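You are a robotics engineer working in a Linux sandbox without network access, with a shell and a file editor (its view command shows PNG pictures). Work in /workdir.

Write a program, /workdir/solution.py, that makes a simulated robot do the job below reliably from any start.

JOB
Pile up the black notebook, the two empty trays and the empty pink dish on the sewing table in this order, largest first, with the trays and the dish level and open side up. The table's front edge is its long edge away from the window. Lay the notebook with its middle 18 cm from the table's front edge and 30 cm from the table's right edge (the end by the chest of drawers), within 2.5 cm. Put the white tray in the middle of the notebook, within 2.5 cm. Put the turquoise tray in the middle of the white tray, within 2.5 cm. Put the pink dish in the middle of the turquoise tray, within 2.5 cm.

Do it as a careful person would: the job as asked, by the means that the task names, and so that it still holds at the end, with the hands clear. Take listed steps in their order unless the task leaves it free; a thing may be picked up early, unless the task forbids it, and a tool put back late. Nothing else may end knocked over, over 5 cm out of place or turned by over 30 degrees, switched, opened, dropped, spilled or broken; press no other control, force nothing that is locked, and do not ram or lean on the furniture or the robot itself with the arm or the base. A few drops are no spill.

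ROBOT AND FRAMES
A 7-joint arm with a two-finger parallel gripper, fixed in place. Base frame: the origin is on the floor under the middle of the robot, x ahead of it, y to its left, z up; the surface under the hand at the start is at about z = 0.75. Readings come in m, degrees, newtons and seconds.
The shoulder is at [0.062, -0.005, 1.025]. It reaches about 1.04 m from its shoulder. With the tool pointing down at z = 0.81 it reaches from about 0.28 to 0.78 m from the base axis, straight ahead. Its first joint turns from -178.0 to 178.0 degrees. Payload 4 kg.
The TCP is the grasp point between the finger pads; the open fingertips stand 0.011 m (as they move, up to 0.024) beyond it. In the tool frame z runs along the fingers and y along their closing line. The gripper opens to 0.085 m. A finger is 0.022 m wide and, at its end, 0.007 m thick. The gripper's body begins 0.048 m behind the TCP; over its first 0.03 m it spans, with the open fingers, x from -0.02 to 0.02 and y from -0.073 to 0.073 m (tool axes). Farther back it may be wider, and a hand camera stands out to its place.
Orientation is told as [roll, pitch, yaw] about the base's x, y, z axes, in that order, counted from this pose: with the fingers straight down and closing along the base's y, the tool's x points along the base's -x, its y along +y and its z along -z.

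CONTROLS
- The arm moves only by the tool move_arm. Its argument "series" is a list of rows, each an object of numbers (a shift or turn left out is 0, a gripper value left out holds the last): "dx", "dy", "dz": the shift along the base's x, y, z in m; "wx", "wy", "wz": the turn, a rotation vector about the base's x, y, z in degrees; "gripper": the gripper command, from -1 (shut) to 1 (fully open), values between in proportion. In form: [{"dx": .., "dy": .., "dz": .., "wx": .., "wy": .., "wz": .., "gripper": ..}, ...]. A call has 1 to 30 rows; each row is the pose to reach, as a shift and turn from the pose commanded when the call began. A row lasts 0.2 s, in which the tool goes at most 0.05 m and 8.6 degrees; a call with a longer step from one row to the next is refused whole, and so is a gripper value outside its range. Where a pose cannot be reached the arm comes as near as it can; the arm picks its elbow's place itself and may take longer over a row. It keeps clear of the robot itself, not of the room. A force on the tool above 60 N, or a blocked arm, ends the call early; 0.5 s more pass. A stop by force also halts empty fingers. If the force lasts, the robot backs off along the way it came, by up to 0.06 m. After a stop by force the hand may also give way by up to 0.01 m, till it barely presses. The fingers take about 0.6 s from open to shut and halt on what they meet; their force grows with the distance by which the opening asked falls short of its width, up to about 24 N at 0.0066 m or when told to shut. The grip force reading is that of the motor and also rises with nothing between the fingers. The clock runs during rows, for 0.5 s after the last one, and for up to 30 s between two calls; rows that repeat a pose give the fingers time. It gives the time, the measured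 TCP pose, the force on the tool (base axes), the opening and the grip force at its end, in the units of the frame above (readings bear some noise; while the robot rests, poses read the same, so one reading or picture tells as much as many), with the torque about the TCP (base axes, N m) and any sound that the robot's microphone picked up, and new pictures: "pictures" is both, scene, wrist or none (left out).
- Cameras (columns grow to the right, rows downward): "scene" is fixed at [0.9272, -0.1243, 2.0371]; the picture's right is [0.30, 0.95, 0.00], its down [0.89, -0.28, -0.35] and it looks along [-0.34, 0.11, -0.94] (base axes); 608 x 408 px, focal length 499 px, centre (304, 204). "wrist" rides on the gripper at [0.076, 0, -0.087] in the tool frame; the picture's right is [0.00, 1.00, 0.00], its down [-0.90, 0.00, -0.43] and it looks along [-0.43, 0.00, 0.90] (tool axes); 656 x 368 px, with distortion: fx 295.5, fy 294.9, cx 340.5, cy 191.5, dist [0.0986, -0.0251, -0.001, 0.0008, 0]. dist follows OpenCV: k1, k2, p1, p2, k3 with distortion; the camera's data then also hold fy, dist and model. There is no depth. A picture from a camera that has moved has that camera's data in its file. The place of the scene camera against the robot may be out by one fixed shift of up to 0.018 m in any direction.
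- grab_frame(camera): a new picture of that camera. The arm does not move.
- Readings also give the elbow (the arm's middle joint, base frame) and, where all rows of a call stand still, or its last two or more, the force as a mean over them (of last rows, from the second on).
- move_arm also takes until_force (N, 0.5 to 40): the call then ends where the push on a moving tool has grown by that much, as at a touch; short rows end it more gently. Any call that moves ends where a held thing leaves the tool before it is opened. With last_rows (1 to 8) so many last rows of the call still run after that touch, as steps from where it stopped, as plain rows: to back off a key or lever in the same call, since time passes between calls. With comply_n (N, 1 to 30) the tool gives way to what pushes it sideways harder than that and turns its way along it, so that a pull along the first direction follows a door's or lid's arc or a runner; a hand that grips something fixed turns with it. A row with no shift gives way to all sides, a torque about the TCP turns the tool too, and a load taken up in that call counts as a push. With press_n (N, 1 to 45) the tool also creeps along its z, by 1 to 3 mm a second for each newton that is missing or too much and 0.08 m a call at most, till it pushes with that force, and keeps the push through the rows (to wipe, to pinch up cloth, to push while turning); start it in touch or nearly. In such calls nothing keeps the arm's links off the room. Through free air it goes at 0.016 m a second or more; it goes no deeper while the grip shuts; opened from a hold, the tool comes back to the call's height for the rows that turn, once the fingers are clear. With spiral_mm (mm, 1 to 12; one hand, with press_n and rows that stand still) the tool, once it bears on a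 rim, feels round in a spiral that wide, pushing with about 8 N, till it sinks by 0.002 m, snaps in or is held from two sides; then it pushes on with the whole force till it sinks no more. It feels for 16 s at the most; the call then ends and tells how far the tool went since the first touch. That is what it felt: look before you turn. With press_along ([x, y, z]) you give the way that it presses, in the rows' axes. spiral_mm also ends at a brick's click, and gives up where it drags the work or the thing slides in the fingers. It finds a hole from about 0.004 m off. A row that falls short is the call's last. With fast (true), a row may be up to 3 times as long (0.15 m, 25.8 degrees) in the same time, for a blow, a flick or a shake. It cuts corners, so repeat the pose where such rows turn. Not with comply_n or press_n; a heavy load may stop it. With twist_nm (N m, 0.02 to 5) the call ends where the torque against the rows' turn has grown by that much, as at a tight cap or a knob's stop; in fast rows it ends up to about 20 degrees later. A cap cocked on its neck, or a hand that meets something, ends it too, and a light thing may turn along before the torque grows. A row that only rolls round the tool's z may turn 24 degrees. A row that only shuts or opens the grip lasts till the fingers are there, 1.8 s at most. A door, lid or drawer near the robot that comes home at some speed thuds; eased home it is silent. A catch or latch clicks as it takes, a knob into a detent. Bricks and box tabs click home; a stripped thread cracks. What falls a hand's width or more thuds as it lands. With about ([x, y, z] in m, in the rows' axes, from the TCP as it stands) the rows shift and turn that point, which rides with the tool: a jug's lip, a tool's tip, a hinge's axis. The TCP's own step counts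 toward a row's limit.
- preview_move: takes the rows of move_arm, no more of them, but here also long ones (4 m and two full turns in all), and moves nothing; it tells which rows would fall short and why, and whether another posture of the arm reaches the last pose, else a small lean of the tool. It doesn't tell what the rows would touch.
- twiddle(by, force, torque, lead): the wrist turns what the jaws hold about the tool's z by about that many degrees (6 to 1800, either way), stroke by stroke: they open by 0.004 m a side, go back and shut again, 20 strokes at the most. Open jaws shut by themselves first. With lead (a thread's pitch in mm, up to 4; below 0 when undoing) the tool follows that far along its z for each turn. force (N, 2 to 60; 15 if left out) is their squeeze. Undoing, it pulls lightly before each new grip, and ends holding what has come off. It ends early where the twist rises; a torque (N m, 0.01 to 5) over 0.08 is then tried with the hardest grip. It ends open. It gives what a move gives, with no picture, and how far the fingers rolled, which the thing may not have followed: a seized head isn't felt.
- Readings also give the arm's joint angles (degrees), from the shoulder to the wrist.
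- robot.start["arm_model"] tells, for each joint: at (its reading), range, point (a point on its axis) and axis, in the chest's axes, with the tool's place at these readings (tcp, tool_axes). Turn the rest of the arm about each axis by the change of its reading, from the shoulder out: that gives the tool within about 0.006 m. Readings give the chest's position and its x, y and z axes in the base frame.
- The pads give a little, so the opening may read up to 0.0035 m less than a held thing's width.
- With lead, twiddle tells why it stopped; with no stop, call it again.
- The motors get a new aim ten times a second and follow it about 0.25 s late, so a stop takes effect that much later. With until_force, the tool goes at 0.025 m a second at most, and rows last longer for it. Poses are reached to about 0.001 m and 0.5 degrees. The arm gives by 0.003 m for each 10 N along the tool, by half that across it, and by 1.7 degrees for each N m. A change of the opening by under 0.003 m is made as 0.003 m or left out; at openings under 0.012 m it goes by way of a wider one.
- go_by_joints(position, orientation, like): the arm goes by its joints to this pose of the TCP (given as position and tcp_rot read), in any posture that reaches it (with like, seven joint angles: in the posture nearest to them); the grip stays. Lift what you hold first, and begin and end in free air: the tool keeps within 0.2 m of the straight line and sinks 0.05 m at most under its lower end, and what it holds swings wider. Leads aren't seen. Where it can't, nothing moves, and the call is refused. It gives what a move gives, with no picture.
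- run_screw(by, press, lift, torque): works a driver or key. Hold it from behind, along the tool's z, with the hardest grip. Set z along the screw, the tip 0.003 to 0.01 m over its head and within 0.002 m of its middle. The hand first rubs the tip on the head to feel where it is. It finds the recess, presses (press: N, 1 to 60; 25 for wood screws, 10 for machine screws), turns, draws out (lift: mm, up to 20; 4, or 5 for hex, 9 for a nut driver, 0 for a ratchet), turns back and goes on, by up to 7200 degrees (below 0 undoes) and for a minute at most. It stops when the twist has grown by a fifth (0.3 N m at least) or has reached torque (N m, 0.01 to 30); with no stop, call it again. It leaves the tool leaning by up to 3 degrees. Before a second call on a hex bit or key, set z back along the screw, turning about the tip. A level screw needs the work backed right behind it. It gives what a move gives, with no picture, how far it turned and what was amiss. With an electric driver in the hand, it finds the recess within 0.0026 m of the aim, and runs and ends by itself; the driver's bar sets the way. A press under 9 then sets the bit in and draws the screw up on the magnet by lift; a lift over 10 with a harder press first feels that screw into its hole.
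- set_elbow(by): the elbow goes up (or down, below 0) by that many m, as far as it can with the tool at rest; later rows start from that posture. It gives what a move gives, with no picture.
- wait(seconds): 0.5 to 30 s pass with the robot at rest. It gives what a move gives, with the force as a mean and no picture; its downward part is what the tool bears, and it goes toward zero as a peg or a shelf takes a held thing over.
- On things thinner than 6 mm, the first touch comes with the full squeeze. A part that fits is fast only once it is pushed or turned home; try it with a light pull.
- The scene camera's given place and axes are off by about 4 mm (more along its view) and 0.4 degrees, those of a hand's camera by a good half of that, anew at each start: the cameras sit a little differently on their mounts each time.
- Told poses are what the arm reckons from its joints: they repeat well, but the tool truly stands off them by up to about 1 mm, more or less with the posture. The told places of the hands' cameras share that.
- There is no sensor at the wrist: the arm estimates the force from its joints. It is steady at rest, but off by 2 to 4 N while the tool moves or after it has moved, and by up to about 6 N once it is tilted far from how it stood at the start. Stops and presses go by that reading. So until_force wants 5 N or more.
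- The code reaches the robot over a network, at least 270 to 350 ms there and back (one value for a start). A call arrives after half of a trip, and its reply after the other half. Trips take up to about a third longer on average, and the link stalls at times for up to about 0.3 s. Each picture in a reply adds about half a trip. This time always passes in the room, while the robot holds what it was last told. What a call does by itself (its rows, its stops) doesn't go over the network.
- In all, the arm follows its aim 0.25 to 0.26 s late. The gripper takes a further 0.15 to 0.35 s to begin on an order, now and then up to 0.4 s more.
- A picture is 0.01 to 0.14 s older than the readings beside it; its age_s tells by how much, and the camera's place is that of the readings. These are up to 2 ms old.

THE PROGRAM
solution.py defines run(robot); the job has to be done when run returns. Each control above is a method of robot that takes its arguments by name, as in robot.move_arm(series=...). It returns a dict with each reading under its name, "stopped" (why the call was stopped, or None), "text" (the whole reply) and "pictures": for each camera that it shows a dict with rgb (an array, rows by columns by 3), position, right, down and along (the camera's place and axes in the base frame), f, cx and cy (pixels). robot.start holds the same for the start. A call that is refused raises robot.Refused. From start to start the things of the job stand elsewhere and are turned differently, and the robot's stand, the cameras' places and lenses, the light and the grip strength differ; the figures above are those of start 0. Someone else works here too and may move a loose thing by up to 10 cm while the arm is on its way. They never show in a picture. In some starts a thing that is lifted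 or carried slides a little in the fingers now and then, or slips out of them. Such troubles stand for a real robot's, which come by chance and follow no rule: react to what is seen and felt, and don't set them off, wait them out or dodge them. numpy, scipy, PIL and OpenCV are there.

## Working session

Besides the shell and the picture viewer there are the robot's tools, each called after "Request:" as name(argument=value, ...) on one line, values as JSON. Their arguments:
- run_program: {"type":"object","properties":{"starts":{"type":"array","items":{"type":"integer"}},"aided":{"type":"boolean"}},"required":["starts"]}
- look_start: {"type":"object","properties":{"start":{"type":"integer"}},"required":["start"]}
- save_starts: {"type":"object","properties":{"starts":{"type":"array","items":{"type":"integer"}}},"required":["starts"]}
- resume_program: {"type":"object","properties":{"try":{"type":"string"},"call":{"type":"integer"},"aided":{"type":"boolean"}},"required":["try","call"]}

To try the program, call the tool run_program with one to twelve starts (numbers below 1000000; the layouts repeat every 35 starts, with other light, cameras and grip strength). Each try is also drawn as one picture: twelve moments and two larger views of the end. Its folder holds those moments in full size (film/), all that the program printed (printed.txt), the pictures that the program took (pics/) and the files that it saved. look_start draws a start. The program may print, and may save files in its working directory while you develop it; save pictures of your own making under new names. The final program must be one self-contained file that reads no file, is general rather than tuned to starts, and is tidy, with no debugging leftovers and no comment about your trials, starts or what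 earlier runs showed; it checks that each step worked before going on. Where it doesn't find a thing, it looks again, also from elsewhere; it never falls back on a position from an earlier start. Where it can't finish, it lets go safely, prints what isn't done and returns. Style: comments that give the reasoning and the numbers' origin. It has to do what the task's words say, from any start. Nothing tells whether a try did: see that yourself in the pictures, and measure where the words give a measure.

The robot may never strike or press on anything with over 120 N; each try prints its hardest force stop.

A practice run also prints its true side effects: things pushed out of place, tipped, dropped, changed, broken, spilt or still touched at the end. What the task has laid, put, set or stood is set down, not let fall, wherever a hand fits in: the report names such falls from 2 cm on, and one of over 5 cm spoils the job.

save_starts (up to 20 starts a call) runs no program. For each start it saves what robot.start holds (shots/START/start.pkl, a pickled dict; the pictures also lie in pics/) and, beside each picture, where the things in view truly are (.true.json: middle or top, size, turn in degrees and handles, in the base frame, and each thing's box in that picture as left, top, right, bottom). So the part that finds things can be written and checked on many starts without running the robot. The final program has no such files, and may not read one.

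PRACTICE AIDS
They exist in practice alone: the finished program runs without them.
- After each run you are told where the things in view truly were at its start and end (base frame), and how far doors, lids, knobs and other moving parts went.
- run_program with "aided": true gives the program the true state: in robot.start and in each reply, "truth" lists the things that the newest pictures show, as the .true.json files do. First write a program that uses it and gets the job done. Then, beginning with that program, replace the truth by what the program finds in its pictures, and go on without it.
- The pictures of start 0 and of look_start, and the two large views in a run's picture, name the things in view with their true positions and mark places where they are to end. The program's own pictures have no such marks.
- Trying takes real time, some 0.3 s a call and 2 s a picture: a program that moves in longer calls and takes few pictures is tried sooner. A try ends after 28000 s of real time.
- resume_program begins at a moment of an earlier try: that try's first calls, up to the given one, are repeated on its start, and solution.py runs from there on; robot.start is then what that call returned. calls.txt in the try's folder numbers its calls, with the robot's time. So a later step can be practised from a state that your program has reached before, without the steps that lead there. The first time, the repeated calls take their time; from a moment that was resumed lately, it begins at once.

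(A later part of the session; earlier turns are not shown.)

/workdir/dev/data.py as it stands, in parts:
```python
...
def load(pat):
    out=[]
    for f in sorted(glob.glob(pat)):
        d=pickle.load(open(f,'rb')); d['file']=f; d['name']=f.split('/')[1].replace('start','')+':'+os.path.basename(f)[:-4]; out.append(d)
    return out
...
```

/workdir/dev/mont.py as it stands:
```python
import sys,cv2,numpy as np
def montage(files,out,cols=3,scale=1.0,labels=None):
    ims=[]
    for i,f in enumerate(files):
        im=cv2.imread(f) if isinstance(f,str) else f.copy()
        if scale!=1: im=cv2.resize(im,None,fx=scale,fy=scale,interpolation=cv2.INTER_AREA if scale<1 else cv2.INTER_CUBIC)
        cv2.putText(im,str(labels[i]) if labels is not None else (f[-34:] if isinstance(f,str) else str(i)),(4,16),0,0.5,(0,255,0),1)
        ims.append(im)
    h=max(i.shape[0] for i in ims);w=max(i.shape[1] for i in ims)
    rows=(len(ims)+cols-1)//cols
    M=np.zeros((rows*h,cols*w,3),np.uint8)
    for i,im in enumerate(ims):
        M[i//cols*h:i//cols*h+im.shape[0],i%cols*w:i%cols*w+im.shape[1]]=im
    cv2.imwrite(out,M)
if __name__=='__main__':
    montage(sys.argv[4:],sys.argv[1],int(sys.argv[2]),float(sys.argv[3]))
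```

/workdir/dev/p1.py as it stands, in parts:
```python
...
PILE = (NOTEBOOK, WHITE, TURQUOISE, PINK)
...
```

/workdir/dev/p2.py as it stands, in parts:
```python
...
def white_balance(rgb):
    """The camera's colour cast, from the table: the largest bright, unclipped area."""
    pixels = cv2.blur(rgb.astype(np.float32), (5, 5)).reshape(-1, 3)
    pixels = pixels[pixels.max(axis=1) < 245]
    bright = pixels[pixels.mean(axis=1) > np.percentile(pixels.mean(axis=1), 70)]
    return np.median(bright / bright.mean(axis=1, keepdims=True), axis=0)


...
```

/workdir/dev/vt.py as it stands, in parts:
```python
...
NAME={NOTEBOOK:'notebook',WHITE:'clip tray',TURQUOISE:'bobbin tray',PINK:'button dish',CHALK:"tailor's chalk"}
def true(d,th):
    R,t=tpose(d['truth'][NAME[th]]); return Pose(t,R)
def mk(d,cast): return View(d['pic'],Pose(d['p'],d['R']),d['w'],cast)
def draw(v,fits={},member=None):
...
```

```bash
cd /workdir; cat dev/a1.py; cat dev/vt.py dev/data.py
```

```text
import pickle
import numpy as np, cv2
from scipy.spatial.transform import Rotation as Rot
UP=np.array([0,0,1.]); R0=np.diag([-1.,1.,-1.])
def turn(v): return Rot.from_rotvec(v,degrees=True).as_matrix()
def hand(yaw,lean=(0,0,0)): return turn(lean)@turn([0,0,yaw])@R0
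def split(R):
    z=-R[:,2]; ax=np.cross(UP,z); s=np.linalg.norm(ax)
    lean=ax/s*np.degrees(np.arctan2(s,z[2])) if s>1e-9 else np.zeros(3)
    M=turn(lean).T@R@R0
    return np.degrees(np.arctan2(M[1,0],M[0,0]))%360,lean
def G(w): return float(np.clip(w/0.0852*2-1,-1,1))
DIM={'notebook':(0.21,0.155,0.013),'clip tray':(0.17,0.11,0.018),'bobbin tray':(0.16,0.09,0.016),'button dish':(0.14,0.10,0.024),"tailor's chalk":(0.04,0.04,0.007)}
N,W,T,P,C=DIM
DEPTH={W:0.012,T:0.010,P:0.016}
class Arm:
    def __init__(s,robot): s.r=robot; s.last=robot.start; s.T={}; s.k=0
    @property
    def p(s): return np.array(s.last['position'],float)
    @property
    def R(s): return Rot.from_euler('xyz',s.last['tcp_rot'],degrees=True).as_matrix()@R0
    def call(s,rows,**k):
        l=s.last=s.r.move_arm(series=rows,**k)
        if l['stopped']: print('   STOP t%.1f'%l['t'],l['position'],l['wrist_force'],l['gripper_width'],l['stopped'][:70])
        return l['stopped']
    def go(s,p,R=None,w=None,step=0.04,astep=7,**k):
        R=s.R if R is None else R; p=np.array(p,float)
        y0,l0=split(s.R); y1,l1=split(R); p0=s.p
        n=int(max(1,np.ceil(np.linalg.norm(p-p0)/step),np.ceil((abs(y1-y0)+np.linalg.norm(l1-l0))/astep)))
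        poses=[(p0+(p-p0)*a,hand(y0+(y1-y0)*a,l0+(l1-l0)*a)) for a in np.arange(1,n+1)/n]
        for i in range(0,n,24):
            rows=[]
            for q,Q in poses[i:i+24]:
                r=dict(zip(('dx','dy','dz','wx','wy','wz'),map(float,[*(q-s.p),*Rot.from_matrix(Q@s.R.T).as_rotvec(degrees=True)])))
                if w is not None: r['gripper']=G(w)
                rows.append(r)
            st=s.call(rows,**k)
            if st: return st
    def grip(s,w): s.call([dict(gripper=G(w))])
    def look(s,tag,*names):
        r=s.r.grab_frame(camera='wrist'); r2=s.r.grab_frame(camera='scene')
        new={t['name']:t for t in r2['truth']+r['truth'] if 'centre' in t or 'table' in t['name']}
        for n in DIM:
            if n in new and n in s.T and n not in names and np.linalg.norm(np.array(new[n]['centre'])-s.T[n]['centre'])>0.004:
                print('   MOVED',n,s.T[n]['centre'],s.T[n]['yaw'],'->',new[n]['centre'],new[n]['yaw'],'before',tag)
        s.T.update(new); s.k+=1
        pickle.dump(dict(tag=tag,pic=r['pictures']['wrist'],truth=dict(s.T),p=s.p,R=s.R,w=s.last['gripper_width']),open(f'{s.k:03d}_{tag}.pkl','wb'))
        if names:
            print(tag,'t%.0f'%s.last['t'],s.last['position'],s.last['tcp_rot'],s.last['gripper_width'],s.last['finger_force'],
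              [(s.T[n]['centre'],s.T[n]['yaw'],s.T[n]['tilt'],s.T[n]['foot_top_z'],np.round(s.R.T@(s.T[n]['centre']-s.p)*1000).tolist()) for n in names])
    def pose(s,n):
        t=s.T[n]; yaw=t['yaw']+(90 if t['size'][0]<t['size'][1] else 0)
        return np.array(t['centre'])-UP*DIM[n][2]/2,turn([0,0,yaw])
def gap(a,n,pts):
    c,R=a.pose(n); q=np.abs((pts-c)@R)[:,:2]-np.array(DIM[n][:2])/2
    return np.min(np.linalg.norm(np.maximum(q,0),axis=1)+np.minimum(q.max(1),0))
def grasp(a,n):
    c,R=a.pose(n); L,Wd,H=DIM[n]; best=None
    for ax in ((1,) if n==T else (1,0)):
        for sg in (1,-1):
            out=R[:,ax]*sg; t=np.cross(UP,out)
            for off in (0,0.02,-0.02):
                m=c+out*(DIM[n][ax]/2-0.0015)+t*off+UP*H
                pts=np.array([m+out*i+t*j for i in (0.005,0.015,0.025) for j in (-0.012,0,0.012)])
                clr=min(gap(a,o,pts) for o in DIM if o!=n and o in a.T)
                yaw=(np.degrees(np.arctan2(t[1],t[0]))-70)%180+70
                rad=m*[1,1,0]/np.linalg.norm(m[:2])
                facing=-out@rad
                way=-out if facing>0.6 else t*np.sign(t@rad)
                for lean in range(0,40,2):
                    Rh=hand(yaw,np.cross(way,UP)*lean)
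                    tip=m-UP*(DEPTH[n]-0.011*np.sin(np.radians(lean))*(0.6 if facing>0.6 else 1))
                    tcp=tip-0.024*Rh[:,2]
                    if np.linalg.norm(tcp-0.31*Rh[:,2]-[0.062,0,1.025])<0.705: break
                else: continue
                cost=(ax==0)*10+abs(off)*200+lean+max(0,0.004-clr)*4000+(facing<0)*2
                if best is None or cost<best[0]: best=(cost,tcp,Rh,ax,lean,clr,facing)
    print('  grasp',n,np.round(best[0],1),np.round(best[1],3),np.round(split(best[2])[0]),best[3:])
    return best[1],best[2],best[4]*(best[6]>0.6)
def run(robot):
    a=Arm(robot)
    a.call([dict(dx=float((0.42-a.p[0])*i/6),dz=float((1.17-a.p[2])*i/6)) for i in range(1,7)])
    a.last=robot.go_by_joints(position=[0.42,0.2,1.17],orientation=[0,0,90],like=[25,10,0,75,0,95,-115])
    print(a.last['joint angles'])
    a.look('sC'); a.go([0.5,-0.08,1.17],hand(90)); a.look('sB'); a.go([0.5,-0.36,1.17],hand(90)); a.look('sA')
    if 'front of the sewing table' in a.T: tb=np.array(a.T['front of the sewing table']['top'])
    else: tb=np.array(a.T['sewing machine']['centre'])*[1,1,0]+[-0.302,0.113,0.75]
    goal=tb+[0.055,-0.56,0]
    a.go([0.42,0,1.0],hand(90))
    for z in (0.95,0.86,0.80):
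        c,R=a.pose(N); a.go([c[0],c[1],z],hand(90)); a.look('nb%d'%(z*100))
    c,R=a.pose(N); yaw=(np.degrees(np.arctan2(R[1,0],R[0,0]))+90)%180-90
    a.go([c[0],c[1],0.785],hand(90+yaw)); a.go([c[0],c[1],0.765],step=0.004,until_force=6)
    a.call([dict(dx=0.)]*2,press_n=10)
    lane=goal[0]-0.04
    for q in ([lane,c[1]],[lane,goal[1]],goal[:2]):
        a.go([*q,a.p[2]],hand(90),step=0.025,press_n=10); a.look('drag',N)
    for i in range(2):
        if not a.go([*goal[:2],0.90],hand(90)): break
    a.look('nbdone',N)
    for n,base in ((W,N),(T,W),(P,T)):
      s=n[:3]
      for attempt in range(3):
        for h in (0.075,0.03,0.03):
            p,R,tip=grasp(a,n); before=a.pose(n)[0]
            if np.linalg.norm((p-a.p)[:2])>0.02: a.go(a.p*[1,1,0]+UP*max(a.p[2],0.85))
            a.go(p-R[:,2]*h,R,w=0.02); a.look(f'{s}_view{int(h*1000)}')
            if h<0.05 and np.linalg.norm(a.pose(n)[0]-before)<0.003: break
        a.go(p,R,step=0.005,until_force=8); a.look(s+'_at',n)
        a.grip(0); a.look(s+'_shut',n)
        if a.last['gripper_width']<0.001:
            a.grip(0.02); a.go(a.p+UP*0.07); a.look(s+'_miss',n); continue
        if a.go(a.p+UP*(0.035 if n==W else 0.043),step=0.01):
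            a.grip(0.02); a.go(a.p+UP*0.05); a.look(s+'_lost',n); continue
        yaw,lean=split(a.R)
        if tip:
            a.go(a.p*[0.93,0.93,1],step=0.02); a.go(a.p*[0.93,0.93,1],hand(yaw),step=0.02,astep=5)
        a.look(s+'_held',n)
        c,Rt=a.pose(n); cb,Rb=a.pose(base)
        want=np.degrees(np.arctan2(Rb[1,0],Rb[0,0]))+(90 if n==P else 0)
        yaw,lean=split(a.R)
        dy=(want-np.degrees(np.arctan2(Rt[1,0],Rt[0,0]))+yaw-70)%180+70-yaw
        Q=turn([0,0,dy]); off=Q@(a.p-c)*[1,1,0]
        tgt=cb*[1,1,0]+off+UP*a.p[2]
        if n==T: tgt-=0.004*off/np.linalg.norm(off)
        Rp=Q@a.R
        st=a.go((a.p+tgt)/2,step=0.025); a.look(s+'_mid',n)
        st=st or a.go(tgt,Rp,step=0.025,astep=5); a.look(s+'_hover',n,base)
        if st or a.last['gripper_width']<0.001:
            a.grip(0.02); a.go(a.p+UP*0.05); a.look(s+'_lost',n); continue
        d=a.pose(base)[0]-a.pose(n)[0]; d[2]=-0.003
        if n==T: d-=0.004*off/np.linalg.norm(off)
        a.go(a.p+d); a.look(s+'_hover2',n,base)
        a.call([dict(dz=-0.003*i) for i in range(1,15)],until_force=6); a.look(s+'_down',n,base)
        a.grip(0.012); a.go(a.p+UP*0.03,step=0.01); a.look(s+'_off',n,base)
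        a.go(a.p+UP*0.06,w=0.02); a.look(s+'_done',n,base)
        break
    a.go([*goal[:2],0.93],hand(90),w=0.085); a.look('end',N,W,T,P)
import sys,time; sys.path.insert(0,'dev')
from data import load,tpose
from mont import montage
exec(open('dev/p1.py').read()+open('dev/p2.py').read())
NAME={NOTEBOOK:'notebook',WHITE:'clip tray',TURQUOISE:'bobbin tray',PINK:'button dish',CHALK:"tailor's chalk"}
def true(d,th):
    R,t=tpose(d['truth'][NAME[th]]); return Pose(t,R)
def mk(d,cast): return View(d['pic'],Pose(d['p'],d['R']),d['w'],cast)
def draw(v,fits={},member=None):
    im=np.clip(v.rgb[...,::-1],0,255).astype('u1').copy()
    if member is not None: im=(im*0.5+v.member[member][...,None]*[0,127,0]).astype('u1')
    cs,_=cv2.findContours(v.valid.astype('u1'),cv2.RETR_LIST,cv2.CHAIN_APPROX_NONE); cv2.drawContours(im,cs,-1,(0,255,255),1)
    for th,p in fits.items():
        pts,n,e,f=find_edges(v,th,p,3)
        for q,ee,ff in zip(v.project(p.apply(pts)),e,f):
            cv2.circle(im,tuple(int(round(a*8)) for a in q),10,(0,200,0) if ff and np.linalg.norm(q-ee)<1.5 else (0,0,255),-1,cv2.LINE_AA,3)
    return im
def err(p,q): return np.r_[(p.pos-q.pos)*1000,half_turn(p.yaw-q.yaw),p.tilt]
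np.set_printoptions(precision=1,suppress=True,linewidth=200)
import glob,pickle,cv2,numpy as np,os
def load(pat):
    out=[]
    for f in sorted(glob.glob(pat)):
        d=pickle.load(open(f,'rb')); d['file']=f; d['name']=f.split('/')[1].replace('start','')+':'+os.path.basename(f)[:-4]; out.append(d)
    return out
from scipy.spatial.transform import Rotation as Rot
DIM={'notebook':(0.21,0.155,0.013),'clip tray':(0.17,0.11,0.018),'bobbin tray':(0.16,0.09,0.016),'button dish':(0.14,0.10,0.024),"tailor's chalk":(0.02,0.02,0.007)}
def tpose(t):
    yaw=t['yaw']+(90 if t['size'][0]<t['size'][1] else 0)
    return Rot.from_euler('z',yaw,degrees=True).as_matrix(),np.array(t['centre'])-[0,0,t['size'][2]/2]
def proj(c,P):
    R=np.array([c['right'],c['down'],c['along']]); q=(P-c['position'])@R.T
    K=np.array([[c['f'],0,c['cx']],[0,c['fy'],c['cy']],[0,0,1]])
    ok=(q[:,2]>0.02)&(np.hypot(q[:,0],q[:,1])<1.3*q[:,2])
    return cv2.projectPoints(q,np.zeros(3),np.zeros(3),K,np.array(c['dist']))[0][:,0],ok
```

```bash
cd /workdir; cat dev/t1.py; cat dev/cal.py; cat dev/mont.py; ls runs/006_start0; nproc; free -g
```

```text
exec(open('dev/vt.py').read())
ims=[];L=[]
for s in (0,1,6,12,13,29):
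    D=load(f'runs/006_start{s}/*.pkl'); cast=white_balance(D[1]['pic']['rgb'])
    V=[mk(d,cast) for d in D[:3]]
    t0=time.time(); tb=find_table(V); T=D[2]['truth']['front of the sewing table']['top']
    print(s,'table',(tb.pos[:2]-[T[0]-0.125,T[1]-0.86])*1000,round(tb.yaw,2),round(time.time()-t0,2))
    for v,d in zip(V,D):
        fits={};line=''
        for th in PILE+(CHALK,):
            g=search(v,th,tb)
            if g is None: continue
            if th is CHALK: line+=f' ch {err(g,true(D[5],th))[:2]}';continue
            f=fit_outline(v,th,g,(.02,.02,.002,.3,.3,10),reach=14); fits[th]=f.pose
            line+=f' | {th.name[:2]} {err(f.pose,true(D[2],th))[[0,1,3]]} {f.seen:.2f} {f.match:.2f}'
        print('  ',d['tag'],line)
        if s in(12,): ims.append(draw(v,fits));L.append(d['name'])
    if s==12:
        for tag,th in (('cli_view75',WHITE),('bob_hover',TURQUOISE),('end',PINK)):
            d=[d for d in D if d['tag']==tag][0]; v=mk(d,cast)
            ims.append(draw(v,{t:fit_outline(v,t,true(d,t),(.02,.02,.005,3,3,10)).pose for t in PILE}));L.append(tag)
montage(ims,'dev/m1.png',3,1,L)
exec(open('dev/vt.py').read())
from scipy.optimize import least_squares
obs=[]; starts=(0,1,6,12,13,29)
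for si,s in enumerate(starts):
    D=load(f'runs/006_start{s}/*.pkl'); cast=white_balance(D[1]['pic']['rgb'])
    for d in D:
        if not(d['tag'] in('sA','sB','nb95','nb86') or 'view' in d['tag'] or d['tag'].endswith('_at')): continue
        v=mk(d,cast)
        for ti,th in enumerate(PILE):
            if NAME[th] not in d['truth']: continue
            if d['truth'][NAME[th]]['centre']!=D[2]['truth'][NAME[th]]['centre']: continue
            p=true(d,th).at_height(0.75)
            f=fit_outline(v,th,p,(.005,.005,.003,1,1,1),reach=14)
            if f.seen<0.3 or f.match<0.4: continue
            pts,n,e,fd=find_edges(v,th,f.pose,5)
            ring,out=outline(th); idx=np.argmin(np.linalg.norm(pts[:,None,:2]-ring[None,:,:2],axis=2),1)
            obs.append((si,ti,v.origin,v.axes,v.focal,v.centre,p,ring[idx][fd],out[idx][fd],(pts[:,2]<0.003)[fd],n[fd],e[fd]))

def res(x,detail=False):
    G=x[:24].reshape(4,6); C=x[24:60].reshape(6,6); O=x[60:108].reshape(6,4,2); r=[]
    for si,ti,o,A,F,c,p,ring,out,low,n,e in obs:
        th=PILE[ti]; fi,rx,ry,dc,pb,pf=G[ti]/1000
        P=ring-np.where(low[:,None],out*fi,out*[rx,ry,0])+UP*np.where(low,0.002,th.height-x[108]/1000)[:,None]
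        P=P-out*dc*(np.abs(out).sum(1)-1)[:,None]
        q=(p.apply(P)+np.r_[O[si,ti],0]/1000-o)@A.T
        q=(q-C[si,:3]/1000)@turn(C[si,3:])
        rr=np.sum((c+F*q[:,:2]/q[:,2:]-e)*n,1)+np.where(low,pf,pb)*1000
        r.append(rr)
    if detail: return r
    return np.r_[np.concatenate([rr*(0.1 if o[1]==0 else 1) for rr,o in zip(r,obs)])/2,(C/[2,2,4,.2,.2,.2]).ravel()*.5,O.ravel()/.3*.5,(x[108]-0.7)*2]
sol=least_squares(res,np.zeros(109),loss='cauchy',f_scale=0.3)
np.set_printoptions(precision=2)
print('foot inset, rim inset x y, dcorner, pix bias rim, foot\n',sol.x[:24].reshape(4,6),sol.x[108]);print(sol.x[24:60].reshape(6,6))
r=res(sol.x,True)
for ti in range(4):
    for lowv in(0,1):
        a=np.concatenate([rr[o[9]==lowv] for rr,o in zip(r,obs) if o[1]==ti]); print(ti,lowv,len(a),np.percentile(a,[5,25,50,75,95]))
for k,nm in enumerate(['+x','+y','-x','-y']):
    a=np.concatenate([rr[(o[8]@[[1,0,-1,0][k],[0,1,0,-1][k],0]>0.99)&~o[9]]*np.linalg.norm(o[2]-o[6].pos)/0.295 for rr,o in zip(r,obs) if o[1]==0 and o[2][2]<1.1]); print('nb',nm,len(a),np.percentile(a,[25,50,75]) if len(a) else '')
import sys,cv2,numpy as np
def montage(files,out,cols=3,scale=1.0,labels=None):
    ims=[]
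    for i,f in enumerate(files):
        im=cv2.imread(f) if isinstance(f,str) else f.copy()
        if scale!=1: im=cv2.resize(im,None,fx=scale,fy=scale,interpolation=cv2.INTER_AREA if scale<1 else cv2.INTER_CUBIC)
        cv2.putText(im,str(labels[i]) if labels is not None else (f[-34:] if isinstance(f,str) else str(i)),(4,16),0,0.5,(0,255,0),1)
        ims.append(im)
    h=max(i.shape[0] for i in ims);w=max(i.shape[1] for i in ims)
    rows=(len(ims)+cols-1)//cols
    M=np.zeros((rows*h,cols*w,3),np.uint8)
    for i,im in enumerate(ims):
        M[i//cols*h:i//cols*h+im.shape[0],i%cols*w:i%cols*w+im.shape[1]]=im
    cv2.imwrite(out,M)
if __name__=='__main__':
    montage(sys.argv[4:],sys.argv[1],int(sys.argv[2]),float(sys.argv[3]))
001_sC.pkl
002_sB.pkl
003_sA.pkl
004_nb95.pkl
005_nb86.pkl
006_nb80.pkl
007_drag.pkl
008_drag.pkl
009_drag.pkl
010_nbdone.pkl
011_cli_view75.pkl
012_cli_view30.pkl
013_cli_at.pkl
014_cli_shut.pkl
015_cli_held.pkl
016_cli_mid.pkl
017_cli_hover.pkl
018_cli_hover2.pkl
019_cli_down.pkl
020_cli_off.pkl
021_cli_done.pkl
022_bob_view75.pkl
023_bob_view30.pkl
024_bob_at.pkl
025_bob_shut.pkl
026_bob_held.pkl
027_bob_mid.pkl
028_bob_hover.pkl
029_bob_hover2.pkl
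030_bob_down.pkl
031_bob_off.pkl
032_bob_done.pkl
033_but_view75.pkl
034_but_view30.pkl
035_but_at.pkl
036_but_shut.pkl
037_but_held.pkl
038_but_mid.pkl
039_but_hover.pkl
040_but_hover2.pkl
041_but_down.pkl
042_but_off.pkl
043_but_done.pkl
044_end.pkl
calls.txt
film
film.png
pics
printed.txt
solution.py
2
               total        used        free      shared  buff/cache   available
Mem:               3           0           3           0           0           3
Swap:              0           0           0
```

View /workdir/start0/pics/000_scene.png

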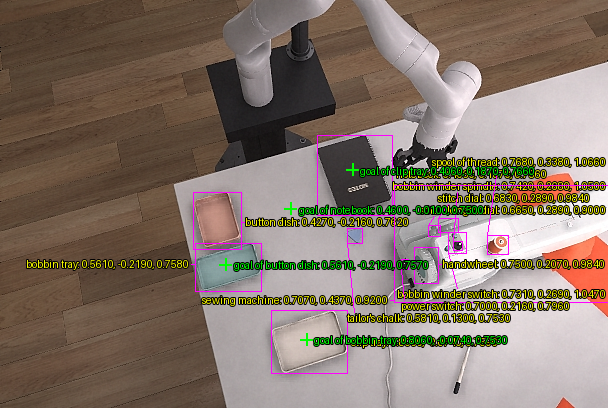

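```bash
cd /workdir; cat > dev/t2.py <<'E'
exec(open('dev/vt.py').read())
s=sys.argv[1]; tags=sys.argv[2:]
D=load(f'runs/006_start{s}/*.pkl'); cast=white_balance(D[1]['pic']['rgb'])
ims=[];L=[]
for t in tags:
    d=[d for d in D if d['tag']==t][-1]; v=mk(d,cast)
    ims.append(draw(v,{th:true(d,th) for th in PILE if NAME[th] in d['truth']})); L.append(t)
montage(ims,'dev/m1.png',3,1,L)
E
python3 dev/t2.py 12 sA sB sC nb86 drag nbdone cli_view30 cli_held cli_hover bob_hover bob_done but_hover
```

```text
(no output)
```

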